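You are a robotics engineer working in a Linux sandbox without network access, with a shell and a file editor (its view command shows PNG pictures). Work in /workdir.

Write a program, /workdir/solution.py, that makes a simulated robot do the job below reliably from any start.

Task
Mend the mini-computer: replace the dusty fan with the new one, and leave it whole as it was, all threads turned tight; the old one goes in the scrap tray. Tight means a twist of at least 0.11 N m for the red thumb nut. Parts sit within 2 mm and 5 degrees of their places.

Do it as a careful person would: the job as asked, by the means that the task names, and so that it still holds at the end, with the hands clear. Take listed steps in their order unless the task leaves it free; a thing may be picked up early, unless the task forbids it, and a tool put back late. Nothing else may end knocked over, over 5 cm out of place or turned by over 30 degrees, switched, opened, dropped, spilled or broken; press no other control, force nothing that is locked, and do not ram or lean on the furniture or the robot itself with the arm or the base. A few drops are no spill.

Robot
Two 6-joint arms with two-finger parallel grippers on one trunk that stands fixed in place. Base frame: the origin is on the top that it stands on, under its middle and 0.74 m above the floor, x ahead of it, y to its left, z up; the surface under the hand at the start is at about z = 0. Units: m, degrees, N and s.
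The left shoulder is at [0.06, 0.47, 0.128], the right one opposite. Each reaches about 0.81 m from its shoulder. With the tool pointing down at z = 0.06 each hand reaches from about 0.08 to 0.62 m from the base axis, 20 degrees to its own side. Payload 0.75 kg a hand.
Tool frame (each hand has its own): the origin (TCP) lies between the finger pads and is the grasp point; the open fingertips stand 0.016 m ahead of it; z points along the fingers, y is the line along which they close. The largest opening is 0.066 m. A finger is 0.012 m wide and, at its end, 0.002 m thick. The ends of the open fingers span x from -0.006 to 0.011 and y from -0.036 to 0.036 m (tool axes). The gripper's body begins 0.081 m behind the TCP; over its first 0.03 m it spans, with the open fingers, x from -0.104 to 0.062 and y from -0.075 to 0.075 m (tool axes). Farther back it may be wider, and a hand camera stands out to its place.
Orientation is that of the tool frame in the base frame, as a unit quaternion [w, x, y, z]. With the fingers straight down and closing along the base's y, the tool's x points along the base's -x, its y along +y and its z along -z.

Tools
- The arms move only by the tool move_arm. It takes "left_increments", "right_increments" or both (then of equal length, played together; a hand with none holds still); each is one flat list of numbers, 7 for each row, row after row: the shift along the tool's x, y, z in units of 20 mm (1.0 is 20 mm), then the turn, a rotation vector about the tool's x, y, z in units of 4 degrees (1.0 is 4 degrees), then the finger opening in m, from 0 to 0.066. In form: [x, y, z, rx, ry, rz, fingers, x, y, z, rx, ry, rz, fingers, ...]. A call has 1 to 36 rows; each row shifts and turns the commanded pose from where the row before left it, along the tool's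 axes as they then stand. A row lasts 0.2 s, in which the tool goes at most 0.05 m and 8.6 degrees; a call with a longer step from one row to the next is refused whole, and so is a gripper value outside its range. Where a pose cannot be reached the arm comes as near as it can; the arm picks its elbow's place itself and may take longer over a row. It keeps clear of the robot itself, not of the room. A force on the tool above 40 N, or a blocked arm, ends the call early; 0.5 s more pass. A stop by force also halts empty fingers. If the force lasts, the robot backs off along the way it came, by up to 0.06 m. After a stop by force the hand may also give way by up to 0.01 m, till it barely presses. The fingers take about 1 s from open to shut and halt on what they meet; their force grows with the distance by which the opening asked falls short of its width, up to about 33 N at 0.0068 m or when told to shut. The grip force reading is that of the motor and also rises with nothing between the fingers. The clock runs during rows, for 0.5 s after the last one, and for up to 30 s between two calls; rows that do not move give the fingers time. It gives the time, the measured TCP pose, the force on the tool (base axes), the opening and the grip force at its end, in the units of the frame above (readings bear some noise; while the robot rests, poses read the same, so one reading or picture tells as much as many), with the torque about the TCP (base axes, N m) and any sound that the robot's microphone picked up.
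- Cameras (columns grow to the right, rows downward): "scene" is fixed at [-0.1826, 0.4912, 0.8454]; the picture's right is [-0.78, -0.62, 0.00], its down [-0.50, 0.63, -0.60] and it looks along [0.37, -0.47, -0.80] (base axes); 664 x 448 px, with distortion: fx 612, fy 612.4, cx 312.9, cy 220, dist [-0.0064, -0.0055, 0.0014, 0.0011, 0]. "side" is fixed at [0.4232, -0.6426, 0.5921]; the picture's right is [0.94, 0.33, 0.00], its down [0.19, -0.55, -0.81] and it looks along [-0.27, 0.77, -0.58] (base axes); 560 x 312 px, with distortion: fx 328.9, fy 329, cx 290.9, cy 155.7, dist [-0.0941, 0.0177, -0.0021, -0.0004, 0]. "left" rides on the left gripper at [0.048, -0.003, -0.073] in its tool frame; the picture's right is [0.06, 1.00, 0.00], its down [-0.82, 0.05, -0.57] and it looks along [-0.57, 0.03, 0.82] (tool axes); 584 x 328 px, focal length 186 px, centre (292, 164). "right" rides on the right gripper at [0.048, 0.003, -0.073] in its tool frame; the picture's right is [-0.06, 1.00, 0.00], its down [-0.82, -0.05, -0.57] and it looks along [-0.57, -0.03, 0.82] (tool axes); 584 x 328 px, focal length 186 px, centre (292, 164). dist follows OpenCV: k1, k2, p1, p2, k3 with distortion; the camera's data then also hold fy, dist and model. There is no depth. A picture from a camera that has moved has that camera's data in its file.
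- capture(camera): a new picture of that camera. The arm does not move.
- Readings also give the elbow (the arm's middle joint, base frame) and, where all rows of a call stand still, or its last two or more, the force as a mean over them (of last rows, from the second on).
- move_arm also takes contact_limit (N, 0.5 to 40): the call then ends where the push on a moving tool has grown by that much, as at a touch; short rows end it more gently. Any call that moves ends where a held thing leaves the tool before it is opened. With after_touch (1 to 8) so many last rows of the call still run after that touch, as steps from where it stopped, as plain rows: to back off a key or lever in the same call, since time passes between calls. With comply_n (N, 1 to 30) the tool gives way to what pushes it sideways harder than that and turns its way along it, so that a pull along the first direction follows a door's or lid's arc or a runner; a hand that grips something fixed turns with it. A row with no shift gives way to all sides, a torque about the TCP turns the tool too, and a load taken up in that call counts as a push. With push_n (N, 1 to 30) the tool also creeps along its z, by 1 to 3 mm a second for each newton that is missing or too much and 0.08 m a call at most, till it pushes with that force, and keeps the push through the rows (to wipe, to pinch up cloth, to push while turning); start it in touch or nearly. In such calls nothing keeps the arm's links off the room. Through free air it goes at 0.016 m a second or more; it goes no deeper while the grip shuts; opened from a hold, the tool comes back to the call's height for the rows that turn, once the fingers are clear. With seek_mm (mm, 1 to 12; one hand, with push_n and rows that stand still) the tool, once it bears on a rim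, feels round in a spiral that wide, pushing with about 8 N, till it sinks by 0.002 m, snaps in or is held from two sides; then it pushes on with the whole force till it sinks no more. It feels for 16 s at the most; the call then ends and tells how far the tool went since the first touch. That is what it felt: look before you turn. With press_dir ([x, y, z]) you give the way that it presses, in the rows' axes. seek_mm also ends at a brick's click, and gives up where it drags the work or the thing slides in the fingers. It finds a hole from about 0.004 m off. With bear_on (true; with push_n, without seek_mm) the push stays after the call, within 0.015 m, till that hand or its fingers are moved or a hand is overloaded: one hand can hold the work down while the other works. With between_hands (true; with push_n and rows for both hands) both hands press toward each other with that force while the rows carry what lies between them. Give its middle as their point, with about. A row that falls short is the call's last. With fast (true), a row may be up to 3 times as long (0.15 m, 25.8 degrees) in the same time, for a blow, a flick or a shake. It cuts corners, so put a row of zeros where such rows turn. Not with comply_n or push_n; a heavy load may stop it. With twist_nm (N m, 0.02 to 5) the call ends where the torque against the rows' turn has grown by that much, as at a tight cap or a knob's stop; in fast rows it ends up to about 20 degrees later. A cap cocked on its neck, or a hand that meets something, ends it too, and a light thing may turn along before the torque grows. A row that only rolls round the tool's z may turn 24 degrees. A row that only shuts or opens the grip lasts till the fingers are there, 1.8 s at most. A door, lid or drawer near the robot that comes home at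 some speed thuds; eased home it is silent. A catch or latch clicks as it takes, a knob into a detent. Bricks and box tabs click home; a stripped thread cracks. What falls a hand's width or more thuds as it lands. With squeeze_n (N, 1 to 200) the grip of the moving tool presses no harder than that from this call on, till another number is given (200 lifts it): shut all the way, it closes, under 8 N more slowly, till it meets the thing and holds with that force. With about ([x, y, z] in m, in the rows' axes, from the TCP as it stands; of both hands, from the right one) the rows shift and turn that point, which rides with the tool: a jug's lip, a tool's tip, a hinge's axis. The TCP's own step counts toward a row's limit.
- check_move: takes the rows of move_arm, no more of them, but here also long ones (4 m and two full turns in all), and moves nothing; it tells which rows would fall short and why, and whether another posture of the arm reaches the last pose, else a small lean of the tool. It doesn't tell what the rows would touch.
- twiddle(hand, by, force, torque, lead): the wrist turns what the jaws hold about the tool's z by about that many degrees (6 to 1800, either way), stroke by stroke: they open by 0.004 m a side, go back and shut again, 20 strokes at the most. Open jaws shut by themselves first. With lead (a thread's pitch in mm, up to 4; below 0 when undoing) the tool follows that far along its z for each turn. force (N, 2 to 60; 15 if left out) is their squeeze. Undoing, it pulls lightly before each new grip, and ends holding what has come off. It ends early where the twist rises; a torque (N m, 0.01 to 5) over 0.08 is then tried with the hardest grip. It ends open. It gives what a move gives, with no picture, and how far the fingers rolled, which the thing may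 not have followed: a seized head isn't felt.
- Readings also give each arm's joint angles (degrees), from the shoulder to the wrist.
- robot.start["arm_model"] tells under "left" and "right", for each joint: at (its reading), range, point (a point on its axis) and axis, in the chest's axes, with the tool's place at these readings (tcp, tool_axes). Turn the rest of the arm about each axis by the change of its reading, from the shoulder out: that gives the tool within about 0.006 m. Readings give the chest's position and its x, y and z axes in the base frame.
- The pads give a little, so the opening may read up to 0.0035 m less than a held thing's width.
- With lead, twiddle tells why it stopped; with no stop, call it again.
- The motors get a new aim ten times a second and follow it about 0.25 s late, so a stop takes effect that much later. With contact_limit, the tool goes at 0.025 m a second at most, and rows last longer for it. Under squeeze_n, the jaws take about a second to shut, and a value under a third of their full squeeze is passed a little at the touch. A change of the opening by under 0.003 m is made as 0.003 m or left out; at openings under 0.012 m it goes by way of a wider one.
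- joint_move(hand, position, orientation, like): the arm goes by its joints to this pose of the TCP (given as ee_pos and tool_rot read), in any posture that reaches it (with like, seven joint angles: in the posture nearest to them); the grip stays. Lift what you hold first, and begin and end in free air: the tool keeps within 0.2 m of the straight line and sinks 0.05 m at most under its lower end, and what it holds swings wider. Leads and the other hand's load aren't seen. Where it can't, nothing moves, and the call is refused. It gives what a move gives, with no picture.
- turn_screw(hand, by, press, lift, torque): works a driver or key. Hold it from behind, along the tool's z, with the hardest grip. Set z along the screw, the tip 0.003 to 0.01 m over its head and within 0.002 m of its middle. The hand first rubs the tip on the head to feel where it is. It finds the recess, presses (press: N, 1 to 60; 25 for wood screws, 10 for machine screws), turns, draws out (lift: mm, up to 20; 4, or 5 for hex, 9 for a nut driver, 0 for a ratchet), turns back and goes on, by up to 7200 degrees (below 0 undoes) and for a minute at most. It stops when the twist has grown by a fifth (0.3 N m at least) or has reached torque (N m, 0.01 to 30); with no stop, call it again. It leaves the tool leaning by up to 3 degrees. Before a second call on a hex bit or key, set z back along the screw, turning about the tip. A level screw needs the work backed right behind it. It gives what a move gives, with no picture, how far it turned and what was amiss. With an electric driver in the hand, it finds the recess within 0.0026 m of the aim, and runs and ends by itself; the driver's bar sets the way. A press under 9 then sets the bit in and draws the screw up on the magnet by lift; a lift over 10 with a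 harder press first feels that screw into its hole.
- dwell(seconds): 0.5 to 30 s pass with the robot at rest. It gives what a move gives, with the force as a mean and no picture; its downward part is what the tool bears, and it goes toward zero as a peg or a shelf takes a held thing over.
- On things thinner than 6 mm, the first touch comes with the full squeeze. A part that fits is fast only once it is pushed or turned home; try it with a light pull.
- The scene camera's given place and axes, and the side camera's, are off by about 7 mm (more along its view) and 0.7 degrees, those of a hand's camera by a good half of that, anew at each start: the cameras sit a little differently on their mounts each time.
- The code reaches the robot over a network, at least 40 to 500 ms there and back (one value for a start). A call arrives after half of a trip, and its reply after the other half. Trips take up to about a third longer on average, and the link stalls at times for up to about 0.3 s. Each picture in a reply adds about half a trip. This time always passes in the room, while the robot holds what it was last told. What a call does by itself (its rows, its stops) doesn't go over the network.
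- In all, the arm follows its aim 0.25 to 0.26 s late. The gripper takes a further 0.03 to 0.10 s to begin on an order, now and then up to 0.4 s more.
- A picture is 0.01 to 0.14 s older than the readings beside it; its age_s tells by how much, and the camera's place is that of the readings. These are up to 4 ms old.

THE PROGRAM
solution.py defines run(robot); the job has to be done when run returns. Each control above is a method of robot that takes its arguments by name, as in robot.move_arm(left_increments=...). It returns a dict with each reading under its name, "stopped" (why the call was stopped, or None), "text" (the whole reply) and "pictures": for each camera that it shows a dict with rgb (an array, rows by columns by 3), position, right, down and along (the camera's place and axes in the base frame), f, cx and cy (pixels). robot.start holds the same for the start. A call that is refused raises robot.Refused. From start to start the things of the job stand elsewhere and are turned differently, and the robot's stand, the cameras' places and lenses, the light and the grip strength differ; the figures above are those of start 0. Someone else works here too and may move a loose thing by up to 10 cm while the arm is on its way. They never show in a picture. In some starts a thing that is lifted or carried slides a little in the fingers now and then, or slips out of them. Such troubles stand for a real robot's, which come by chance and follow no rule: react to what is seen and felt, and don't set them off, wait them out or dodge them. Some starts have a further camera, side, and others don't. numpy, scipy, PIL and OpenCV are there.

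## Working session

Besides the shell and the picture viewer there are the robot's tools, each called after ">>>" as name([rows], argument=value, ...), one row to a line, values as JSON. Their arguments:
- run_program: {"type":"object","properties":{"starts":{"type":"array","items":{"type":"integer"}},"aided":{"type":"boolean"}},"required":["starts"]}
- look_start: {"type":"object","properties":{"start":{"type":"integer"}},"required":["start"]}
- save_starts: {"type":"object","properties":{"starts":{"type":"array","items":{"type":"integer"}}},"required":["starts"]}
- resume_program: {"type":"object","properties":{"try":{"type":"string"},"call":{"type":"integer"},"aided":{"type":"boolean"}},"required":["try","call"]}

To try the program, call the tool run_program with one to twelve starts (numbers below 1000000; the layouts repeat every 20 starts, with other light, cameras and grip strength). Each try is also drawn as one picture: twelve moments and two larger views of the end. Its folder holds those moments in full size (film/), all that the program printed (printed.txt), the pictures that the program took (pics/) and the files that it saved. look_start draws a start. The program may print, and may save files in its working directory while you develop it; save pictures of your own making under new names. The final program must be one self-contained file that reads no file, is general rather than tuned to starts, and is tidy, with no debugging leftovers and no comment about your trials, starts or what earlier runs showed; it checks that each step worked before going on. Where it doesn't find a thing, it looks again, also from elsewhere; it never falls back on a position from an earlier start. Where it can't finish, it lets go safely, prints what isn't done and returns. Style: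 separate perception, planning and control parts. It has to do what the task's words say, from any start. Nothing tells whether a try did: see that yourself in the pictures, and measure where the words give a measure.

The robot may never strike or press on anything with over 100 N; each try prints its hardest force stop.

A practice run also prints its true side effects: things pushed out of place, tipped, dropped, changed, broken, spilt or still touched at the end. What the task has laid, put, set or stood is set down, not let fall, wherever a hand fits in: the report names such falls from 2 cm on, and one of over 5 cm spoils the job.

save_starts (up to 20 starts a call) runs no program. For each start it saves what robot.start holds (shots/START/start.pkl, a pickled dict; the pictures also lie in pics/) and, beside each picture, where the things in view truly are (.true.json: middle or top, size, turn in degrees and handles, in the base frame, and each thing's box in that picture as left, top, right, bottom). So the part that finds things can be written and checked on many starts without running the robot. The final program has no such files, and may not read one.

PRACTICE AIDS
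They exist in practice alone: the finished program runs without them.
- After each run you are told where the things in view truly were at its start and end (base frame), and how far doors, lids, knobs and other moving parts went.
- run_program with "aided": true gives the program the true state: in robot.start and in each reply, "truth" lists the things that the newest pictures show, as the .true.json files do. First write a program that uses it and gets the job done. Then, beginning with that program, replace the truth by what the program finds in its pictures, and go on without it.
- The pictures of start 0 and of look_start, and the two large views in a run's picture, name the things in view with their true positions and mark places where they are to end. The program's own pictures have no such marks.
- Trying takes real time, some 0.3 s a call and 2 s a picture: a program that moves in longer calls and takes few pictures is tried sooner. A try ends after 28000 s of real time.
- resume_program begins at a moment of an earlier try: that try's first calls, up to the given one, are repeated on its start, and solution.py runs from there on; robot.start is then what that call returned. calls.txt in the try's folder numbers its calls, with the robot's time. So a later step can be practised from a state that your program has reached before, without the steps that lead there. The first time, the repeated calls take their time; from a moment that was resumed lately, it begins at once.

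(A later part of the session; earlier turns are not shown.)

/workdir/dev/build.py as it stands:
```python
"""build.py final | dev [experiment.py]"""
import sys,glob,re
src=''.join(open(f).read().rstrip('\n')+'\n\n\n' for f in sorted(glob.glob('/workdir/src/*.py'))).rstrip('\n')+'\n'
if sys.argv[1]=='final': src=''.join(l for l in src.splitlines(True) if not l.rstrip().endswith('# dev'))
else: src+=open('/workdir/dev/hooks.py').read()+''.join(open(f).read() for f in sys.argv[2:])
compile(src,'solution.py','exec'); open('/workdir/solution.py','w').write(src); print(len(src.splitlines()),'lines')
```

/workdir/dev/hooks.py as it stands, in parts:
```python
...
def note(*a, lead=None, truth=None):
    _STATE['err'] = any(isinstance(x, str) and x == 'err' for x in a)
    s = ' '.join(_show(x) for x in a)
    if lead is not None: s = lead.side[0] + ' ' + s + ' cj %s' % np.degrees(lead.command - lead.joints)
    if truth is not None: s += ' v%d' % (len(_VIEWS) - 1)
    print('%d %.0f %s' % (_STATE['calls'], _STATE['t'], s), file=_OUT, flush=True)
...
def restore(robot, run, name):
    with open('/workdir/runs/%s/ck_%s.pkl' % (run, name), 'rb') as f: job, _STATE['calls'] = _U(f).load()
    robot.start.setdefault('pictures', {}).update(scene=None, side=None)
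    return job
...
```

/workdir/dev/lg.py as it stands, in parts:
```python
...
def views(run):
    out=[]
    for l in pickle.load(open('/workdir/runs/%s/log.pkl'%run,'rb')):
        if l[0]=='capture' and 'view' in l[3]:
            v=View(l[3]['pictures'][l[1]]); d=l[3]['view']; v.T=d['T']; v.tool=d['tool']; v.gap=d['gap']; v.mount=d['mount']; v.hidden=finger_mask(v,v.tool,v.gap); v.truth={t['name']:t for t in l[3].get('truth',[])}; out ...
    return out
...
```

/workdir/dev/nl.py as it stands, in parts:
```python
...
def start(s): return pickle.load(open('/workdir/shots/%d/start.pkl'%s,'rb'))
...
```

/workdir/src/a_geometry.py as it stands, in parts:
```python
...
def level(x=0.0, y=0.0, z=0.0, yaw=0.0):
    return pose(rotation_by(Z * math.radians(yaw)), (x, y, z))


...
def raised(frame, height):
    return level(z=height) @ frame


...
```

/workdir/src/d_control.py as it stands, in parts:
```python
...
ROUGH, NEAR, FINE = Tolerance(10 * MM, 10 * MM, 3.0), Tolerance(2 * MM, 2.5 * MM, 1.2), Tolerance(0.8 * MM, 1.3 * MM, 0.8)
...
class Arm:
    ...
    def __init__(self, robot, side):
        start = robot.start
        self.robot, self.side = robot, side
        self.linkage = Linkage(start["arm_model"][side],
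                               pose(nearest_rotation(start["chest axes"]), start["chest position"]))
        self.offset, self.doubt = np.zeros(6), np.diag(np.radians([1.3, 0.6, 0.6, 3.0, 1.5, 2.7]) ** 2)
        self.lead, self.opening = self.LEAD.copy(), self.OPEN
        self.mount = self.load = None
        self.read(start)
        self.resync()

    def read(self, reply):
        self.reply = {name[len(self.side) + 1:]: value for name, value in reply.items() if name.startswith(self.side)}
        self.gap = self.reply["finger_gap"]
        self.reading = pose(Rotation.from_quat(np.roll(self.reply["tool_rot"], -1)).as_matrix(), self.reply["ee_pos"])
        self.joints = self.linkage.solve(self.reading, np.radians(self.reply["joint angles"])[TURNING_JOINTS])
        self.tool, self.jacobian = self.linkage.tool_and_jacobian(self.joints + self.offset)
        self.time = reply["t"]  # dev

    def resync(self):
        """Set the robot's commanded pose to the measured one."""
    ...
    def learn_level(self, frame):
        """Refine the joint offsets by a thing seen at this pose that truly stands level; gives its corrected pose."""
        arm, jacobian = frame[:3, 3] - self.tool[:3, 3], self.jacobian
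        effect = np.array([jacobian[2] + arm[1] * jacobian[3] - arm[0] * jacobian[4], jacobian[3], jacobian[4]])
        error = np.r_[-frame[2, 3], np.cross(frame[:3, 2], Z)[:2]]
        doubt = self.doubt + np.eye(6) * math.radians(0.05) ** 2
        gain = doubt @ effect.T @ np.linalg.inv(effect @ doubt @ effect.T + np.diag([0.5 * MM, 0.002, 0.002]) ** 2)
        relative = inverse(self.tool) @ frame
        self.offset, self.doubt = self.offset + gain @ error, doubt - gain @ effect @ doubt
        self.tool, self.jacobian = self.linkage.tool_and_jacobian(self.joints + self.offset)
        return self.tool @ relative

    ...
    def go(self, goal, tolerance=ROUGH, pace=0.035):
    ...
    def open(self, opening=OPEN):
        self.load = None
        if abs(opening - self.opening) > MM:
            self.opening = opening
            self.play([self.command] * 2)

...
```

```bash
cd /workdir; cut -c1-190 runs/013_start0/out.txt; cat runs/013_start0/calls.txt | tail -12
```

```text
2 2 === survey
2 2 spot open case <168.6 23.7 28.1 y-31.2 t-0.3,0.7>
2 2 spot new fan <372.5 -216.6 8.7 y22.0 t-6.1,16.5>
2 2 spot scrap tray <270.8 329.1 -8.7 y77.1 t-1.1,0.2>
3 8 l go 1 [250. 400. 220.] err [ 1.4  -0.9   0.4  -0.11  0.02 -0.14] cj [-0.09 -1.19  0.17  0.03  0.06 -0.21]
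3 8 l go 0 [250. 400. 220.] err [ 1.4  -0.9   0.4  -0.11  0.02 -0.14] cj [-0.09 -1.19  0.17  0.03  0.06 -0.21]
4 12 r go 1 [ 250. -400.  220.] err [ 2.1  -0.1  -0.6  -0.04  0.23  0.12] cj [-0.36 -0.96  0.2   0.12 -0.16 -0.46]
4 12 r go 0 [ 250. -400.  220.] err [ 2.1  -0.1  -0.6  -0.04  0.23  0.12] cj [-0.36 -0.96  0.2   0.12 -0.16 -0.46]
6 12 === take_nut_off
7 16 l go 1 [163.84  43.12 150.  ] err [ 0.34 -0.48  9.4  -1.07 -0.62 -0.14] cj [ 0.21 -0.42 -0.61 -0.27  0.05 -0.16]
7 16 l go 0 [163.84  43.12 150.  ] err [ 0.34 -0.48  9.4  -1.07 -0.62 -0.14] cj [ 0.21 -0.42 -0.61 -0.27  0.05 -0.16]
8 16 mount 0.95 <48.2 -1.5 -72.8 y86.6 t-2.2,-32.8>
8 16 see lid 1.00 266 <185.8 10.3 26.5 y-29.7 t0.2,1.5> v0
8 16 offset [ 0.    0.02 -0.01 -1.46 -0.51  0.01] <194.0 9.3 0.0 y-29.9 t0.0,0.0>
9 18 l go 1 [228.62 -10.63 124.  ] err [-0.69 -1.08  1.27 -0.11  0.21  0.07] cj [-0.07 -0.29 -1.08 -0.04  0.36  0.13]
9 18 l go 0 [228.62 -10.63 124.  ] err [-0.69 -1.08  1.27 -0.11  0.21  0.07] cj [-0.07 -0.29 -1.08 -0.04  0.36  0.13]
11 21 see lid 1.00 219 <193.8 8.7 27.3 y-30.0 t-0.1,-0.1> v1
11 21 offset [ 0.    0.07 -0.05 -1.43 -0.46  0.05] <193.6 8.8 0.0 y-29.9 t0.0,0.0>
12 22 l go 1 [228.27 -11.21 114.  ] err [-0.69 -1.89  1.26 -0.08  0.1   0.05] cj [-0.05 -0.42 -0.06  0.22 -0.06 -0.1 ]
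13 22 see lid 1.00 209 <193.7 8.9 26.9 y-29.9 t-0.0,0.1> v2
13 22 offset [ 0.    0.06 -0.04 -1.47 -0.45 -0.18] <193.9 9.1 0.0 y-30.2 t0.0,0.0>
14 24 l go 1 [228.47 -10.98  96.  ] err [ 1.73 -0.14 -0.29  0.06  0.18  0.07] cj [-0.03 -0.03 -0.45  0.37  0.19 -0.06]
17 26 see lid 1.00 137 <193.9 9.2 26.8 y-30.2 t0.0,-0.0> v3
17 26 offset [ 0.    0.05 -0.04 -1.45 -0.46 -0.28] <193.9 9.1 0.0 y-30.3 t0.0,0.0>
18 29 l go 1 [228.41 -11.03  71.5 ] err [-0.23 -0.05  0.64 -0.52 -0.32  0.08] cj [ 0.01 -0.51  0.38 -0.1  -0.65  0.08]
20 32 shut 18.90 15.80 [228.74 -11.08  70.76]
21 36 stroke 0 <40.3 0.1 71.1 y119.0 t0.2,0.6> [-0.33, -0.13, -0.03]
24 41 see lid 1.00 135 <194.0 9.2 27.2 y-30.1 t-0.1,0.1> v4
24 41 offset [ 0.    0.06 -0.02 -1.52 -0.45 -0.15] <194.1 9.3 0.0 y-30.0 t0.0,0.0>
29 49 l go 5 [228.73 -10.65  72.12] err [-0.26  0.55 -1.04 -0.05 -0.01  0.  ] cj [ 0.11 -2.51  0.12 -0.05 -0.18 -0.24]
31 52 shut 19.00 16.30 [228.59 -11.11  72.36]
32 55 stroke 1 <40.0 -0.5 72.7 y119.3 t0.0,0.0> [0.38, 0.03, -0.07]
35 60 see lid 1.00 135 <193.9 9.0 26.9 y-30.0 t-0.0,0.1> v5
35 60 offset [ 0.    0.05 -0.03 -1.55 -0.45 -0.48] <194.1 9.2 0.0 y-30.4 t0.0,0.0>
36 62 l go 1 [228.63 -11.    72.74] err [ 0.31 -0.48  1.1  -0.06  0.03  0.01] cj [ 0.01 -1.53 -0.11 -0.06 -0.03  0.17]
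38 65 shut 19.20 12.90 [228.02  -9.72  71.55]
39 68 stroke 2 <39.6 1.2 72.5 y118.9 t0.1,0.1> [-0.24, -0.22, -0.05]
42 73 see lid 1.00 135 <194.4 9.7 27.1 y-30.2 t0.0,-0.1> v6
42 73 offset [ 0.    0.06 -0.03 -1.53 -0.45 -0.25] <194.2 9.6 0.0 y-30.0 t0.0,0.0>
44 76 l go 2 [228.83 -10.4   73.37] err [-0.5  -0.07 -0.64 -0.17  0.31 -0.01] cj [ 0.07 -1.56 -0.06 -0.12 -0.2   0.17]
46 79 shut 18.90 15.90 [228.83 -10.64  74.41]
47 83 stroke 3 <40.1 -0.2 75.0 y119.1 t0.2,-0.2> [-0.26, -0.01, 0.0]
50 88 see lid 1.00 135 <194.1 9.7 27.0 y-29.8 t-0.0,0.1> v7
50 88 offset [ 0.    0.05 -0.03 -1.57 -0.46 -0.36] <194.3 9.8 0.0 y-30.0 t0.0,0.0>
51 90 l go 1 [228.96 -10.22  73.99] err [ 0.36 -0.1  -0.14 -0.07  0.31  0.41] cj [ 0.02 -1.47 -0.22 -0.16  0.04  0.11]
53 92 shut 19.40 12.60 [228.81 -10.42  75.53]
54 96 stroke 4 <40.0 0.0 75.8 y118.3 t0.1,-0.4> [0.41, 0.12, -0.04]
57 101 see lid 1.00 135 <194.6 9.3 26.7 y-30.0 t-0.1,0.0> v8
57 101 offset [ 0.    0.04 -0.03 -1.58 -0.43 -0.48] <194.6 9.5 0.0 y-30.1 t0.0,0.0>
60 106 l go 3 [229.23 -10.58  74.61] err [0.34 0.44 0.27 0.53 0.27 0.17] cj [-0.08 -1.43 -0.13 -0.13  0.15  0.35]
62 108 shut 18.90 12.90 [229.69 -10.82  74.56]
63 112 stroke 5 <40.1 -0.4 75.0 y118.6 t-0.3,-0.5> [0.39, 0.04, -0.07]
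66 118 see lid 1.00 135 <194.5 10.0 26.9 y-30.2 t0.0,-0.0> v9
66 118 offset [ 0.    0.03 -0.03 -1.58 -0.43 -0.44] <194.5 9.9 0.0 y-30.1 t0.0,0.0>
66 118 l go 0 [229.06 -10.14  75.23] err [ 0.28  0.51 -0.09  0.6   0.12  0.  ] cj [ 0.1  -1.5  -0.38 -0.13  0.03  0.15]
68 120 shut 19.00 15.60 [229.28 -10.25  75.32]
69 124 stroke 6 <40.3 -0.2 75.8 y119.2 t-0.4,-0.5> [-0.25, -0.06, 0.0]
72 129 see lid 1.00 135 <194.6 10.0 27.0 y-30.2 t0.1,-0.1> v10
72 129 offset [ 0.    0.03 -0.04 -1.52 -0.45 -0.24] <194.4 9.7 0.0 y-30.0 t0.0,0.0>
72 129 l go 0 [229.07 -10.26  75.5 ] err [ 0.14  0.34 -0.83  0.64  0.08  0.  ] cj [ 0.07 -1.57 -0.23  0.03 -0.05  0.04]
74 132 shut 19.00 16.40 [228.43  -9.99  76.81]
75 136 stroke 7 <40.1 -0.1 77.0 y119.1 t-0.4,-0.2> [0.1, -0.03, -0.04]
76 139 l go 1 [229.13 -10.39  97.02] err [-0.17  1.79  0.8  -0.41 -0.06 -0.1 ] cj [-0.01 -1.55 -1.09  0.1   0.64  0.15]
77 140 l go 1 [229.3  -12.18 115.  ] err [-0.55  0.99 -2.31 -0.49 -0.15  0.05] cj [-0.   -1.58 -0.59  0.12  0.06  0.2 ]
78 140 held thumb nut 0.72 31 <0.4 0.2 22.7 y0.0 t0.0,-0.5>
79 146 l go 1 [300.17 119.45 115.  ] err [-0.43 -0.7  -4.78  0.1   0.21  0.12] cj [-0.04 -2.32  0.35 -0.01 -0.5   0.12]
80 148 l go 1 [300.17 119.45  67.67] err [-0.7  -0.05 -1.41  0.25  0.35  0.34] cj [ 0.15 -0.23  0.2   0.37 -0.24  0.43]
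81 148 held thumb nut 0.79 34 <0.1 0.1 22.7 y0.0 t0.1,-0.5>
82 150 l go 1 [300.04 119.68  32.68] err [ 1.24  1.01 -0.76 -0.03 -0.18 -0.05] cj [-0.   -0.25  0.4   0.21 -0.55  0.31]
83 152 sink [297.88 119.97  28.53] to 14.68 lean 0.26 [0.7, -2.7, 4.9]
84 153 sink [297.37 121.18  22.9 ] to 14.68 lean 0.16 [-1.3, 0.0, 7.5]
85 154 sink [297.37 121.18  22.9 ] to 14.68 lean 0.84 [-5.7, 7.2, 9.0]
88 159 l go 1 [297.68 121.08  52.91] err [-0.09  0.77 -0.79 -0.2  -0.25 -0.02] cj [-0.04 -2.55 -0.07  0.12 -0.54  0.2 ]
89 161 l go 1 [297.77 120.3  115.  ] err [ 0.25  0.24  0.41  0.31  0.02 -0.15] cj [-0.02 -2.41 -0.35 -0.04 -0.09  0.23]
89 161 === take_lid_off
89 161 fetch lid [30.93 32.75 33.63 31.8 ] [30.93 32.75 33.63 31.8 ]
90 164 l go 1 [297.52 120.06 180.  ] err [-0.34  0.33 -0.6  -0.18 -0.   -0.15] cj [-0.05 -2.6   0.03  0.07 -0.44  0.04]
91 167 l go 1 [250. 400. 220.] err [-0.89  0.05 -5.49  0.55  2.03 -0.04] cj [-0.15 -1.35  0.59  0.18  0.21 -0.02]
91 167 l go 0 [250. 400. 220.] err [-0.89  0.05 -5.49  0.55  2.03 -0.04] cj [-0.15 -1.35  0.59  0.18  0.21 -0.02]
92 171 r go 1 [189.02  -9.53 150.  ] err [ 0.52  0.77 10.9   1.01 -0.38 -0.13] cj [ 0.09 -0.26 -1.02  0.03  0.33 -0.31]
92 171 r go 0 [189.02  -9.53 150.  ] err [ 0.52  0.77 10.9   1.01 -0.38 -0.13] cj [ 0.09 -0.26 -1.02  0.03  0.33 -0.31]
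93 171 mount 0.94 <47.8 3.2 -79.5 y93.7 t2.0,-32.6>
93 171 see lid 0.99 284 <190.7 -5.2 30.9 y-30.9 t-1.6,1.7> v13
93 171 offset [ 0.    0.4   0.09 -1.24 -2.53  0.01] <200.3 4.9 0.0 y-30.8 t0.0,0.0>
94 175 r go 1 [193.43   8.99 159.  ] err [-0.97 -1.23  0.06 -0.08  0.01  0.  ] cj [ 0.16 -0.55 -0.55  0.01 -0.01 -0.24]
94 175 r go 0 [193.43   8.99 159.  ] err [-0.97 -1.23  0.06 -0.08  0.01  0.  ] cj [ 0.16 -0.55 -0.55  0.01 -0.01 -0.24]
94 175 r go 0 [193.43   8.99 159.  ] err [-0.97 -1.23  0.06 -0.08  0.01  0.  ] cj [ 0.16 -0.55 -0.55  0.01 -0.01 -0.24]
95 175 see lid 1.00 275 <200.8 4.7 27.3 y-30.8 t-0.2,-0.2> v14
95 175 offset [ 0.    0.43  0.07 -1.07 -2.61  1.35] <199.9 5.3 0.0 y-32.1 t0.0,0.0>
96 178 r go 1 [193.15   9.52 119.  ] err [ 0.51  2.32 -0.16  0.15 -0.23 -0.24] cj [ 0.12 -0.62  0.34  0.08 -0.36 -0.01]
97 178 see lid 1.00 253 <199.7 5.6 27.0 y-32.0 t-0.2,0.0> v15
97 178 offset [ 0.    0.44  0.05 -1.07 -2.67  1.26] <199.9 6.0 0.0 y-31.9 t0.0,0.0>
98 179 r go 1 [193.07  10.27  94.  ] err [ 0.15 -0.18 -0.26  0.12  0.   -0.23] cj [ 0.12 -0.65  0.56 -0.05 -0.59  0.25]
99 179 see lid 1.00 216 <199.4 6.2 26.9 y-32.0 t0.1,-0.0> v16
99 179 offset [ 0.    0.42  0.07 -1.07 -2.65  1.22] <199.3 6.0 0.0 y-32.0 t0.0,0.0>
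101 183 r go 1 [192.56  10.27  69.  ] err [ 0.01  0.27 -0.65 -0.31  0.09 -0.18] cj [ 0.13 -0.33  0.14  0.09 -0.17  0.43]
103 185 shut 41.40 32.40 [193.37   9.19  69.24]
104 188 r go 1 [193.37   9.19  89.24] err [-0.9  -1.12  2.78  1.   -0.26  0.07] cj [ 0.07 -0.76 -0.89  0.05  0.2   0.16]
105 190 r go 1 [194.27  10.31 115.  ] err [-1.21 -3.15 -2.67  0.48  0.    0.  ] cj [ 0.06 -0.7  -0.48  0.18  0.05  0.13]
106 190 held lid 0.75 91 <6.7 0.0 42.3 y180.0 t-0.2,0.0>
107 192 t: 192.3 | right joints allow a turn about the tool's z of: [200.0, -140.0] | stopped in row 9 (right hand): the held thing left the tool; the commanded pose is now the measured one
108 193 Traceback (most recent call last):
  File "solution.py", line 1320, in run
    try: (experiment if 'experiment' in globals() else _run)(robot)
         ~~~~~~~~~~~~~~~~~~~~~~~~~~~~~~~~~~~~~~~~~~~~~~~~~~~^^^^^^^
  File "solution.py", line 1265, in run
    step()
    ~~~~^^
  File "solution.py", line 1196, in take_lid_off
    self.set_aside(self.fetch(THE_LID))
    ~~~~~~~~~~~~~~^^^^^^^^^^^^^^^^^^^^^
  File "solution.py", line 1103, in set_aside
    self.set_down(arm, self.free_spot(part, inverse(held), [arm] + ([other] if other else []), arm.tool))
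    ~~~~~~~~~~~~~^^^^^^^^^^^^^^^^^^^^^^^^^^^^^^^^^^^^^^^^^^^^^^^^^^^^^^^^^^^^^^^^^^^^^^^^^^^^^^^^^^^^^^^^
  File "solution.py", line 1090, in set_down
    arm.fly(raised(place @ inverse(arm.load.frame), 0.045), CLEARANCE)
    ~~~~~~~^^^^^^^^^^^^^^^^^^^^^^^^^^^^^^^^^^^^^^^^^^^^^^^^^^^^^^^^^^^
  File "solution.py", line 809, in fly
    self.go(raised(goal, max(0.0, clearance - goal[2, 3])))
    ~~~~~~~^^^^^^^^^^^^^^^^^^^^^^^^^^^^^^^^^^^^^^^^^^^^^^^^
  File "solution.py", line 798, in go
    self.steer(with_fewest_joints(effect, change), pace)
    ~~~~~~~~~~^^^^^^^^^^^^^^^^^^^^^^^^^^^^^^^^^^^^^^^^^^
  File "solution.py", line 784, in steer
    self.play(self.linkage.path(self.command, first, 0.03) + self.linkage.path(first, last, pace) + [last] * 2)
    ~~~~~~~~~^^^^^^^^^^^^^^^^^^^^^^^^^^^^^^^^^^^^^^^^^^^^^^^^^^^^^^^^^^^^^^^^^^^^^^^^^^^^^^^^^^^^^^^^^^^^^^^^^^
  File "solution.py", line 775, in play
    raise Setback(f"the {self.side} arm stopped short: {reply['stopped'] or 'out of reach'}")
<run_path>.Setback: the right arm stopped short: stopped in row 9 (right hand): the held thing left the tool; the commanded pose is now the measured one

108 193 end; real 193.56
97 177.7 s capture
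98 179.3 s move_arm
99 179.4 s capture
100 180.6 s move_arm
101 183.0 s move_arm
102 183.8 s move_arm
103 185.1 s move_arm
104 187.9 s move_arm
105 189.5 s move_arm
106 189.5 s capture
107 192.3 s move_arm
108 193.1 s joint_move
```

View /workdir/runs/013_start0/film.png

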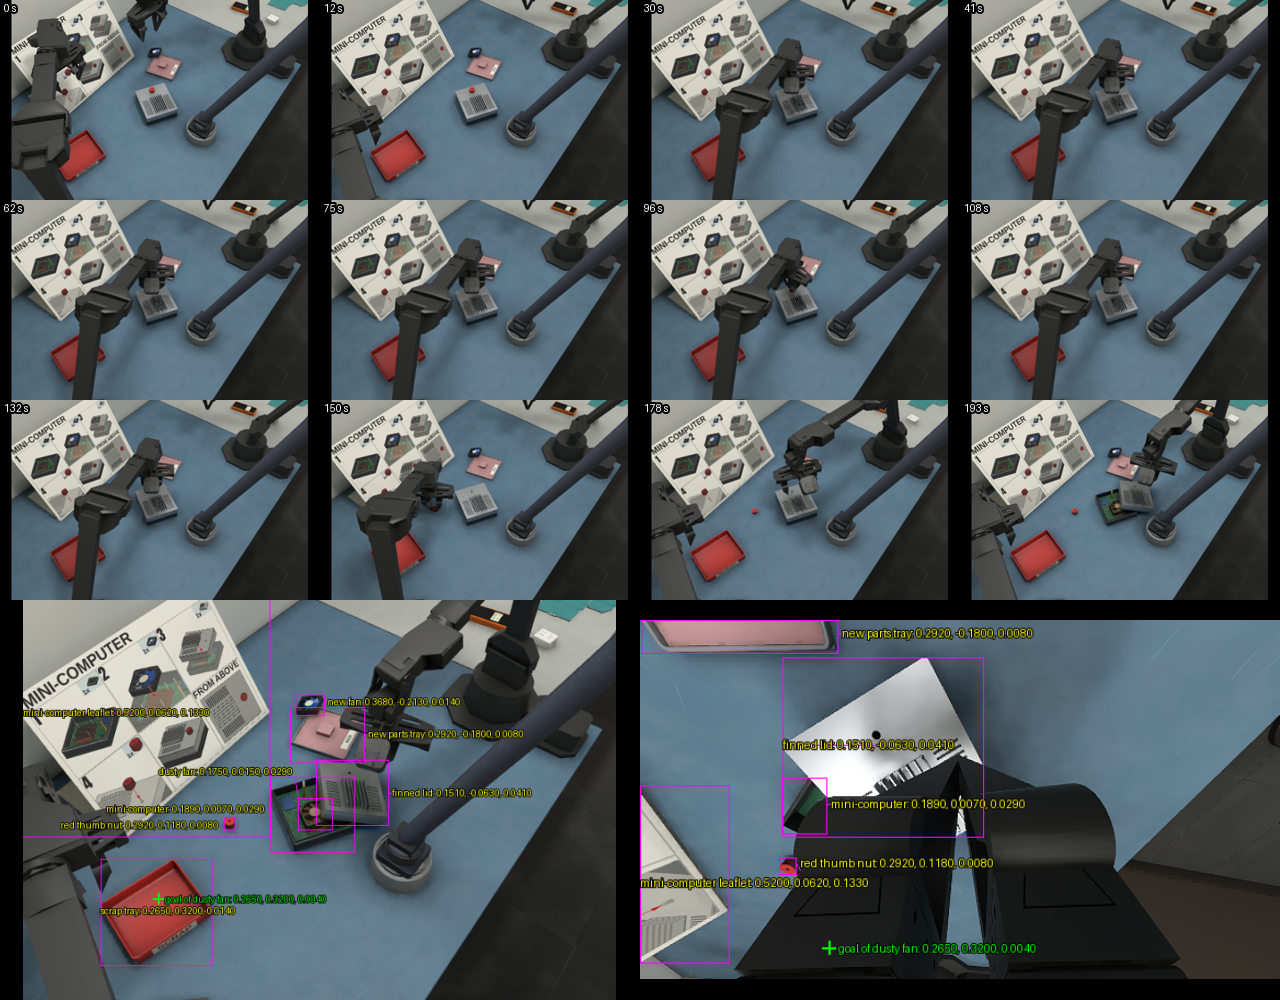

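```bash
cd /workdir; sed -i 's/np.radians(\[1.3, 0.6, 0.6, 3.0, 1.5, 2.7\])/np.radians([0.0, 0.6, 0.6, 3.0, 2.5, 0.0])/; s/doubt = self.doubt + np.eye(6) \* math.radians(0.05) \*\* 2/doubt = self.doubt + np.diag(np.radians([0, 0.05, 0.05, 0.05, 0.05, 0]) ** 2)/' src/d_control.py; sed -i 's/^        note("go", count.*/        count and note("go", count, goal[:3, 3] \/ MM, "err", offset_between(goal, self.tool), lead=self)  # dev/' src/d_control.py; python3 dev/build.py dev
```

```text
1323 lines
```

>>> run_program(starts=[1,2], aided=true)

```text
start 1: the program ran to its end; ended at 191 s after 111 calls; force stops 0; side effects: none; picture: runs/014_start1/film.png
truly, at the start (base frame, m): mini-computer middle [0.196, -0.032, 0.029], turned -100.0 degrees; new fan middle [0.25, -0.27, 0.012], turned 97.0 degrees; finned lid middle [0.196, -0.032, 0.046], turned -100.0 degrees; red thumb nut middle [0.189, -0.072, 0.058], turned -100.0 degrees; scrap top [0.32, 0.33, 0.004], turned -77.0 degrees; new parts tray middle [0.255, -0.195, 0.008], turned -90.0 degrees; mini-computer leaflet middle [0.511, 0.006, 0.133], turned -91.0 degrees; scrap tray middle [0.32, 0.33, 0.014], turned -77.0 degrees
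truly, at the end (base frame, m): mini-computer middle [0.196, -0.032, 0.029], turned -100.0 degrees; new fan middle [0.25, -0.27, 0.012], turned 97.0 degrees; finned lid middle [0.138, -0.084, 0.041], turned -85.0 degrees; red thumb nut middle [0.113, -0.178, 0.008], turned 125.0 degrees; dusty fan middle [0.198, -0.017, 0.029], turned -100.0 degrees; scrap top [0.32, 0.33, 0.004], turned -77.0 degrees; new parts tray middle [0.255, -0.195, 0.008], turned -90.0 degrees; scrap tray middle [0.32, 0.33, 0.014], turned -77.0 degrees
^^^^^^^^^^^^
  File "solution.py", line 775, in play
    raise Setback(f"the {self.side} arm stopped short: {reply['stopped'] or 'out of reach'}")
<run_path>.Setback: the right arm stopped short: stopped in row 8 (right hand): the held thing left the tool; the commanded pose is now the measured one

start 2: the program ran to its end; ended at 283 s after 170 calls; force stops 0; side effects: pc fan is still touched; picture: runs/014_start2/film.png
truly, at the start (base frame, m): mini-computer middle [0.171, 0.123, 0.029], turned -15.0 degrees; new fan middle [0.285, -0.268, 0.013], turned -44.0 degrees; finned lid middle [0.171, 0.123, 0.046], turned -15.0 degrees; red thumb nut middle [0.209, 0.113, 0.058], turned -15.0 degrees; scrap top [0.251, 0.344, 0.004], turned -116.0 degrees; scrap tray middle [0.251, 0.344, 0.014], turned -116.0 degrees; new parts tray middle [0.36, -0.211, 0.008], turned -97.0 degrees; mended phone middle [0.218, -0.75, 0.008], turned -84.0 degrees; mini-computer leaflet middle [0.514, 0.124, 0.133], turned -93.0 degrees
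truly, at the end (base frame, m): mini-computer middle [0.171, 0.124, 0.029], turned -15.0 degrees; new fan middle [0.284, -0.271, 0.103], turned -44.0 degrees; finned lid middle [0.16, -0.081, 0.019], turned 105.0 degrees; red thumb nut middle [0.319, 0.07, 0.008], turned -150.0 degrees; dusty fan middle [0.245, 0.345, 0.01], turned -26.0 degrees; scrap top [0.251, 0.344, 0.004], turned -116.0 degrees; new parts tray middle [0.36, -0.211, 0.008], turned -97.0 degrees; scrap tray middle [0.251, 0.344, 0.014], turned -116.0 degrees; mini-computer leaflet middle [0.514, 0.124, 0.133], turned -93.0 degrees
]), arm.tool))
                       ~~~~~~~~~~~~~~^^^^^^^^^^^^^^^^^^^^^^^^^^^^^^^^^^^^^^^^^^^^^^^^^^^^^^^^^^^^^^^^^^^
  File "solution.py", line 1027, in free_spot
    raise Setback(f"there is no room to put the {part.shape.name} down")
<run_path>.Setback: there is no room to put the new fan down
```

```bash
cd /workdir; grep -A30 "=== take_lid_off" runs/014_start1/out.txt | cut -c1-190 | head -32; echo; grep -A100 "=== take_lid_off" runs/014_start2/out.txt | cut -c1-190 | grep -v offset | head -90
```

```text
93 165 === take_lid_off
93 165 fetch lid [30.41 34.78 34.17 -8.6 ] [30.41 34.78 34.17 -8.6 ]
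95 170 r go 1 [203.66 -30.03 159.  ] err [-0.31  1.56  0.88  0.05 -0.04  0.41] cj [-0.22  0.05 -1.29  0.11  0.36 -0.86]
96 170 see lid 1.00 279 <202.8 -37.6 27.7 y-100.9 t-0.2,-0.0> v13
96 170 offset [ 0.    0.28  0.14 -3.3   0.34  0.  ] <202.9 -37.1 0.0 y-100.9 t0.0,0.0>
98 173 r go 2 [204.4  -29.21 119.  ] err [ 0.66  0.17  1.66  0.28 -0.46  0.13] cj [-0.09 -0.23 -1.42  0.04  0.6  -0.56]
99 173 see lid 1.00 257 <202.9 -37.3 27.0 y-100.9 t-0.1,-0.0> v14
99 173 offset [ 0.    0.29  0.12 -3.27  0.32  0.  ] <202.9 -37.1 0.0 y-100.9 t0.0,0.0>
100 175 r go 1 [204.41 -29.22  94.  ] err [ 0.07  0.35  0.36 -0.15 -0.09  0.04] cj [-0.06 -0.12 -0.47 -0.09  0.17 -0.38]
101 175 see lid 0.99 218 <202.4 -37.0 26.9 y-100.9 t0.1,0.0> v15
101 175 offset [ 0.    0.28  0.14 -3.29  0.33  0.  ] <202.4 -37.2 0.0 y-100.9 t0.0,0.0>
104 180 r go 2 [203.96 -29.34  69.  ] err [-0.33 -0.03  0.23  0.18 -0.17 -0.03] cj [ 0.11 -0.3  -0.1  -0.04 -0.27 -0.41]
106 183 shut 41.30 33.30 [204.1  -30.01  68.68]
107 186 r go 1 [204.1  -30.01  88.68] err [-1.11 -1.85  2.49  1.05 -0.27  0.22] cj [-0.04 -0.84 -1.6   0.05  1.05 -0.51]
108 188 r go 1 [205.21 -28.16 115.  ] err [-0.44 -1.32  2.69  1.45 -0.39 -0.16] cj [-0.07 -0.84 -1.65  0.14  0.88 -0.4 ]
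109 188 held lid 0.75 87 <7.2 -0.0 41.9 y-180.0 t0.1,-0.4>
110 191 t: 190.7 | right joints allow a turn about the tool's z of: [180.0, -160.0] | stopped in row 8 (right hand): the held thing left the tool; the commanded pose is now the measured one
111 191 Traceback (most recent call last):
  File "solution.py", line 1320, in run
    try: (experiment if 'experiment' in globals() else _run)(robot)
         ~~~~~~~~~~~~~~~~~~~~~~~~~~~~~~~~~~~~~~~~~~~~~~~~~~~^^^^^^^
  File "solution.py", line 1265, in run
    step()
    ~~~~^^
  File "solution.py", line 1196, in take_lid_off
    self.set_aside(self.fetch(THE_LID))
    ~~~~~~~~~~~~~~^^^^^^^^^^^^^^^^^^^^^
  File "solution.py", line 1103, in set_aside
    self.set_down(arm, self.free_spot(part, inverse(held), [arm] + ([other] if other else []), arm.tool))
    ~~~~~~~~~~~~~^^^^^^^^^^^^^^^^^^^^^^^^^^^^^^^^^^^^^^^^^^^^^^^^^^^^^^^^^^^^^^^^^^^^^^^^^^^^^^^^^^^^^^^^
  File "solution.py", line 1090, in set_down

91 160 === take_lid_off
91 160 fetch lid [ 31.2  -90.    33.34 -90.  ] [ 31.2  -90.    33.34 -90.  ]
93 166 l go 1 [165.52 130.68 159.  ] err [-0.8  -1.32 -3.45  1.35  0.17 -0.43] cj [ 0.28 -1.53 -0.29 -0.18  0.22  0.37]
94 166 see lid 1.00 295 <172.0 124.6 27.2 y-19.1 t-0.1,-0.3> v13
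96 170 l go 2 [163.82 127.41 119.  ] err [ 0.3  -0.86  0.66  0.27  0.1   0.23] cj [ 0.26 -0.15  0.11 -0.19 -0.42  0.79]
97 170 see lid 1.00 259 <171.3 124.7 26.9 y-19.2 t0.1,-0.0> v14
98 172 l go 1 [163.76 127.23  94.  ] err [ 0.07 -0.38 -0.07  0.2   0.12  0.13] cj [ 0.24  0.08 -0.14 -0.13 -0.14  0.64]
99 172 see lid 0.99 221 <171.5 124.8 26.9 y-19.2 t0.0,-0.0> v15
101 176 l go 1 [163.92 127.42  69.  ] err [-0.94  0.23  0.14 -0.17 -0.06  0.17] cj [-0.11 -0.11  0.1  -0.19 -0.37  0.87]
103 178 shut 41.40 32.50 [164.46 127.59  68.16]
105 183 l go 2 [164.46 127.59  88.16] err [-0.4   1.9  -0.98 -0.25 -0.07  0.11] cj [-0.08 -1.93 -0.77 -0.22  0.05  0.69]
106 184 l go 1 [164.86 125.69 115.  ] err [-0.1   0.2  -0.02  0.   -0.    0.  ] cj [-0.07 -2.06 -0.72 -0.22  0.03  0.45]
107 184 held lid 0.82 95 <7.4 0.1 41.2 y179.8 t-0.1,0.0>
108 189 l go 1 [161.35 -87.29 115.  ] err [ 2.78  0.88  5.66 -0.71  0.16  0.17] cj [-0.13 -1.17  0.21  0.06 -0.51  0.38]
109 191 l go 1 [161.35 -87.29  86.18] err [ 2.48  4.78 -5.96 -0.23  0.2   0.17] cj [-0.15 -1.34  1.48 -0.43 -1.2   0.44]
110 191 held lid 0.86 100 <7.5 0.1 41.2 y179.8 t-0.1,0.0>
113 196 l go 3 [161.34 -87.37  51.16] err [ 0.08  0.77 -2.07 -0.07  0.35 -0.07] cj [-0.26 -2.27 -0.61 -0.2  -0.13  0.28]
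114 199 sink [162.27 -88.05  51.24] to 33.16 lean -0.05 [-4.9, 25.7, -3.7]
115 200 sink [162.17 -87.85  47.94] to 33.16 lean 0.14 [-2.7, 10.6, -0.4]
116 201 sink [161.97 -87.56  42.04] to 33.16 lean -0.20 [-5.3, 25.5, -4.5]
117 202 sink [162.47 -87.66  41.34] to 33.16 lean 0.41 [3.5, -11.6, 8.7]
118 204 sink [162.47 -87.66  41.34] to 33.16 lean 0.92 [2.7, -17.2, 14.2]
121 208 l go 1 [163.47 -87.66  71.64] err [-0.    1.31 -2.7   0.18 -0.15 -0.  ] cj [-0.15 -1.65 -0.39 -0.27 -0.16  0.31]
122 210 l go 1 [163.47 -88.96 115.  ] err [ 0.2  -0.89  1.26  0.63  0.22 -0.07] cj [-0.19 -1.69 -0.61 -0.16 -0.04  0.21]
122 210 === scrap_old_fan
122 210 fetch dusty fan [ 33.35 -90.  ] [ 12.25 -90.  ]
124 215 l go 1 [156.36 130.05 133.  ] err [-3.2  -0.35 -3.79  0.59  0.28 -0.06] cj [ 0.13 -1.93  0.26 -0.09 -0.4   0.8 ]
125 215 see open case 0.92 132 <170.9 125.1 -0.4 y-19.0 t0.0,-0.5> v18
127 218 l go 2 [154.88 130.    93.  ] err [ 0.58  0.51  0.05 -0.03 -0.12 -0.25] cj [ 0.1  -0.17 -0.49 -0.21 -0.12  0.31]
128 218 see open case 0.97 112 <169.8 124.5 -0.5 y-18.7 t0.2,-0.3> v19
129 220 l go 1 [154.21 129.33  68.  ] err [ 0.05  0.14 -0.45  0.31  0.    0.27] cj [ 0.14  0.02  0.05 -0.2  -0.1   0.66]
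130 220 see open case 0.94 96 <170.0 124.4 -0.1 y-18.8 t0.0,0.0> v20
131 223 l go 1 [154.89 129.47  43.  ] err [ 0.73 -0.04 -0.02 -0.16 -0.12  0.18] cj [ 0.05 -0.04  0.15 -0.29 -0.33  0.72]
133 225 shut 49.00 15.70 [154.16 129.51  43.02]
134 228 l go 1 [154.16 129.51  63.02] err [-0.16 -0.03 -0.69  0.38  0.16 -0.1 ] cj [ 0.09 -1.63 -0.75 -0.18  0.25  0.47]
135 230 l go 1 [154.32 129.54 115.  ] err [ 0.29 -0.66  0.31 -0.35 -0.08 -0.07] cj [ 0.06 -1.75 -0.66 -0.16 -0.08  0.36]
136 230 held dusty fan 0.87 97 <-1.4 0.0 19.7 y-0.4 t0.1,0.4>
137 234 l go 1 [242.91 353.65 190.  ] err [ 1.11 -0.1  -1.54  0.28  0.43  0.22] cj [-0.08 -1.15  0.01 -0.16 -0.03  0.3 ]
138 234 held dusty fan 0.86 96 <-1.4 0.0 19.7 y-0.4 t-0.0,0.4>
138 234 see scrap tray 1.00 51 <248.1 342.4 -0.4 y60.2 t-0.0,0.0> v22
139 236 l go 1 [248.12 342.42 140.  ] err [-1.84  0.26 -1.58  0.04  0.38  0.07] cj [ 0.18 -0.05  0.33  0.03 -0.31  0.36]
140 236 held dusty fan 0.87 97 <-1.5 0.0 19.8 y-0.4 t-0.0,0.2>
140 236 see scrap tray 1.00 54 <249.1 343.7 -0.8 y60.3 t-0.0,0.1> v23
141 238 l go 1 [247.77 344.43  67.75] err [-1.04 -0.27  0.33 -0.19  0.02 -0.  ] cj [-0.03 -0.3   0.48 -0.   -0.3   0.29]
142 238 held dusty fan 0.88 98 <-1.4 0.0 19.7 y-0.4 t0.0,0.3>
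143 241 l go 1 [247.79 344.38  32.67] err [ 0.49  0.64 -0.77 -0.07 -0.12  0.01] cj [-0.02 -0.25  0.63 -0.02 -0.64  0.38]
144 242 sink [245.4  344.73  28.74] to 14.67 lean 0.11 [0.8, -1.6, 5.3]
145 243 sink [243.91 346.13  24.44] to 14.67 lean 0.45 [-0.8, 0.4, 6.5]
146 244 sink [243.61 346.23  23.04] to 14.67 lean 1.32 [-5.4, 3.6, 23.5]
149 249 l go 1 [244.01 346.43  53.04] err [-2.62  1.04 -0.08 -0.26 -0.18  0.39] cj [ 0.2  -1.87  0.04 -0.13 -0.3   0.71]
150 251 l go 1 [246.63 345.39 115.  ] err [-0.47 -0.36  0.32  0.12  0.31  0.06] cj [ 0.27 -1.7  -0.16 -0.05  0.05  0.8 ]
151 251 see dusty fan 0.93 127 <244.0 345.0 3.3 y-29.8 t0.3,0.0> v25
151 251 === fit_new_fan
151 251 fetch new fan [-90.    16.22] [ 33.33 -90.  ]
152 254 l go 1 [247.1  345.75 180.  ] err [ 0.11  0.09 -0.26 -0.26 -0.17  0.43] cj [ 0.12 -1.88  0.03  0.08 -0.24  0.55]
153 256 l go 1 [250. 400. 220.] err [-0.82 -0.72  1.09 -0.01  0.31 -0.08] cj [ 0.14 -1.79 -0.25  0.09  0.22  0.53]
155 261 r go 2 [159.12  65.32 150.  ] err [ 2.52 -0.28  2.3   0.9  -0.    0.06] cj [ 0.01 -0.43 -0.71 -0.35 -0.04 -0.16]
156 261 mount 0.92 <49.0 4.0 -72.3 y93.8 t2.1,-32.7>
156 261 see open case 0.87 108 <164.5 119.9 1.8 y-13.6 t-0.0,2.2> v26
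157 265 r go 1 [ 252.56 -286.53  122.37] err [ 0.42  1.09  0.94  0.36 -0.2  -0.33] cj [ 0.03 -1.11  0.05  0.06 -0.37  0.25]
158 265 see new fan 0.88 119 <290.6 -272.3 7.0 y47.2 t11.3,-11.3> v27
159 268 r go 1 [ 276.78 -286.08   74.22] err [-0.52  0.14 -0.39 -0.12  0.12  0.14] cj [ 0.12  0.11  0.02 -0.35 -0.26  0.21]
160 268 see new fan 0.88 119 <290.3 -272.4 6.4 y46.9 t12.6,-12.4> v28
161 270 r go 1 [ 280.58 -282.28   49.18] err [-0.06 -0.69 -1.   -0.11 -0.04  0.3 ] cj [-0.    0.2   0.17  0.14 -0.44 -0.3 ]
162 270 see new fan 0.95 129 <290.0 -273.0 6.8 y46.9 t12.2,-12.2> v29
165 275 r go 3 [ 285.68 -277.22   25.86] err [ 0.61  0.04  0.14 -0.12 -0.08  0.03] cj [ 0.14 -1.45  0.03 -0.64  0.23  0.79]
167 278 shut 49.00 15.20 [ 285.4  -278.16   25.73]
168 281 r go 1 [ 285.4  -278.16   45.73] err [ 0.83  1.02  1.11  0.53 -0.09  0.16] cj [-0.14 -1.56 -0.6   0.31  0.01 -0.5 ]
169 283 r go 1 [ 284.57 -279.18  115.  ] err [ 0.59  1.19  0.24 -0.12 -0.19  0.09] cj [ 0.15 -1.38 -0.79 -0.04 -0.05 -0.09]
170 283 held new fan 0.85 97 <-1.1 -0.1 19.7 y-0.0 t-0.3,-0.2>
170 283 Traceback (most recent call last):
  File "solution.py", line 1320, in run
    try: (experiment if 'experiment' in globals() else _run)(robot)
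         ~~~~~~~~~~~~~~~~~~~~~~~~~~~~~~~~~~~~~~~~~~~~~~~~~~~^^^^^^^
  File "solution.py", line 1265, in run
    step()
    ~~~~^^
  File "solution.py", line 1211, in fit_new_fan
    arm = self.fetch(part, self.place_of(CASE) @ part.seat, in_case=True)
  File "solution.py", line 1119, in fetch
    self.set_aside(arm, options[int(there.argmax())][0])
    ~~~~~~~~~~~~~~^^^^^^^^^^^^^^^^^^^^^^^^^^^^^^^^^^^^^^
  File "solution.py", line 1103, in set_aside
    self.set_down(arm, self.free_spot(part, inverse(held), [arm] + ([other] if other else []), arm.tool))
                       ~~~~~~~~~~~~~~^^^^^^^^^^^^^^^^^^^^^^^^^^^^^^^^^^^^^^^^^^^^^^^^^^^^^^^^^^^^^^^^^^^
  File "solution.py", line 1027, in free_spot
    raise Setback(f"there is no room to put the {part.shape.name} down")
<run_path>.Setback: there is no room to put the new fan down

170 283 end; real 284.69
```

```bash
cd /workdir; cat > dev/x1.py <<'E'
def experiment(robot):
    st=pickle.load(open('/workdir/shots/1/start.pkl','rb'))
    robot.start.update({k:v for k,v in st.items() if k not in robot.start or k=='arm_model'})
    note(list(robot.start.keys()))
    job=restore(robot,'014_start1','take_lid_off'); a=job.arms[1]
    a.read(robot.dwell(seconds=0.5)); a.opening=0.0; a.resync()
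    note(a.tool,a.gap)
    a.go(raised(a.tool,0.04)); note(a.tool,a.gap)
    for k in range(8):
        a.go(level(-0.008,-0.022)@a.tool,NEAR); note(a.tool,a.gap,a.reply['contact_force'])
E
python3 dev/build.py dev dev/x1.py; python3 - <<'E'
import pickle
V=pickle.load(open('/workdir/runs/014_start1/views.pkl','rb'))
print(V[-1]['truth'])
E
```

```text
1333 lines
[{'name': 'mini-computer', 'centre': [0.196, -0.032, 0.029], 'size': [0.13, 0.116, 0.058], 'yaw': -100.0, 'tilt': 0, 'foot_top_z': [0.0, 0.058]}, {'name': 'new fan', 'centre': [0.25, -0.27, 0.012], 'size': [0.05, 0.05, 0.012], 'yaw': 97.0, 'tilt': 14, 'foot_top_z': [0.0, 0.025]}, {'name': 'finned lid', 'centre': [0.197, -0.031, 0.09], 'size': [0.13, 0.116, 0.037], 'yaw': -100.0, 'tilt': 3, 'foot_top_z': [0.068, 0.111]}, {'name': 'red thumb nut', 'centre': [0.113, -0.178, 0.008], 'size': [0.02, 0.02, 0.016], 'yaw': 125.0, 'tilt': 0, 'foot_top_z': [0.0, 0.016]}, {'name': 'scrap', 'top': [0.32, 0.33, 0.004], 'size': [0.134, 0.114], 'yaw': -77.0}, {'name': 'new parts tray', 'centre': [0.255, -0.195, 0.008], 'size': [0.12, 0.12, 0.016], 'yaw': -90.0, 'tilt': 0, 'foot_top_z': [0.0, 0.016]}, {'name': 'scrap tray', 'centre': [0.32, 0.33, 0.014], 'size': [0.14, 0.12, 0.028], 'yaw': -77.0, 'tilt': 0, 'foot_top_z': [0.0, 0.028]}, {'name': 'mini-computer leaflet', 'centre': [0.511, 0.006, 0.133], 'size': [0.42, 0.193, 0.265], 'yaw': -91.0, 'tilt': 0, 'foot_top_z': [0.0, 0.265]}]
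```

>>> resume_program(try="014_start1", call=108, aided=true)

```text
start 1: the program ran to its end; ended at 193 s after 4 calls; force stops 0; side effects: none; picture: runs/015_start1/film.png
truly, at the start (base frame, m): mini-computer middle [0.196, -0.032, 0.029], turned -100.0 degrees; new fan middle [0.25, -0.27, 0.012], turned 97.0 degrees; finned lid middle [0.196, -0.032, 0.046], turned -100.0 degrees; red thumb nut middle [0.189, -0.072, 0.058], turned -100.0 degrees; scrap top [0.32, 0.33, 0.004], turned -77.0 degrees; new parts tray middle [0.255, -0.195, 0.008], turned -90.0 degrees; mini-computer leaflet middle [0.511, 0.006, 0.133], turned -91.0 degrees; scrap tray middle [0.32, 0.33, 0.014], turned -77.0 degrees
truly, at the end (base frame, m): mini-computer middle [0.196, -0.032, 0.029], turned -100.0 degrees; new fan middle [0.25, -0.27, 0.012], turned 97.0 degrees; finned lid middle [0.195, -0.029, 0.053], turned -98.0 degrees; red thumb nut middle [0.113, -0.178, 0.008], turned 125.0 degrees; scrap top [0.32, 0.33, 0.004], turned -77.0 degrees; new parts tray middle [0.255, -0.195, 0.008], turned -90.0 degrees; scrap tray middle [0.32, 0.33, 0.014], turned -77.0 degrees; mini-computer leaflet middle [0.511, 0.006, 0.133], turned -91.0 degrees
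^^^^^^^^^^^^
  File "solution.py", line 775, in play
    raise Setback(f"the {self.side} arm stopped short: {reply['stopped'] or 'out of reach'}")
<run_path>.Setback: the right arm stopped short: stopped in row 5 (right hand): the held thing left the tool; the commanded pose is now the measured one
```

```bash
cd /workdir; cut -c1-250 runs/015_start1/out.txt | head -12; cat runs/015_start1/calls.txt | tail -6; ls runs/015_start1 runs/015_start1/film runs/014_start1/film
```

```text
0 0 ['stopped', 'text', 't', 'left_ee_pos', 'left_tool_rot', 'left_contact_force', 'left_mean force', 'left_moment', 'left_finger_gap', 'left_finger_force', 'left_joint angles', 'left_elbow', 'right_ee_pos', 'right_tool_rot', 'right_contact_force', '
95 190 <205.4 -28.6 109.0 y79.2 t-3.5,1.1> 0.04
96 192 t: 191.7 | right joints allow a turn about the tool's z of: [180.0, -160.0] | stopped in row 5 (right hand): the held thing left the tool; the commanded pose is now the measured one
97 192 Traceback (most recent call last):
  File "solution.py", line 1320, in run
    try: (experiment if 'experiment' in globals() else _run)(robot)
         ~~~~~~~~~~~~~~~~~~~~~~~~~~~~~~~~~~~~~~~~~~~~~~~~~~~^^^^^^^
  File "solution.py", line 1331, in experiment
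    a.go(raised(a.tool,0.04)); note(a.tool,a.gap)
    ~~~~^^^^^^^^^^^^^^^^^^^^^
  File "solution.py", line 798, in go
    self.steer(with_fewest_joints(effect, change), pace)
107 185.7 s move_arm
108 187.9 s move_arm
109 188.9 s dwell
110 189.7 s joint_move
111 191.7 s move_arm
112 192.5 s joint_move
runs/014_start1/film:
00_0s.png
01_18s.png
02_30s.png
03_48s.png
04_67s.png
05_77s.png
06_95s.png
07_107s.png
08_126s.png
09_150s.png
10_170s.png
11_191s.png

runs/015_start1:
calls.txt
film
film.png
out.txt
printed.txt
solution.py
views.pkl

runs/015_start1/film:
00_0s.png
01_22s.png
02_34s.png
03_54s.png
04_67s.png
05_83s.png
06_95s.png
07_113s.png
08_126s.png
09_150s.png
10_170s.png
11_193s.png
```

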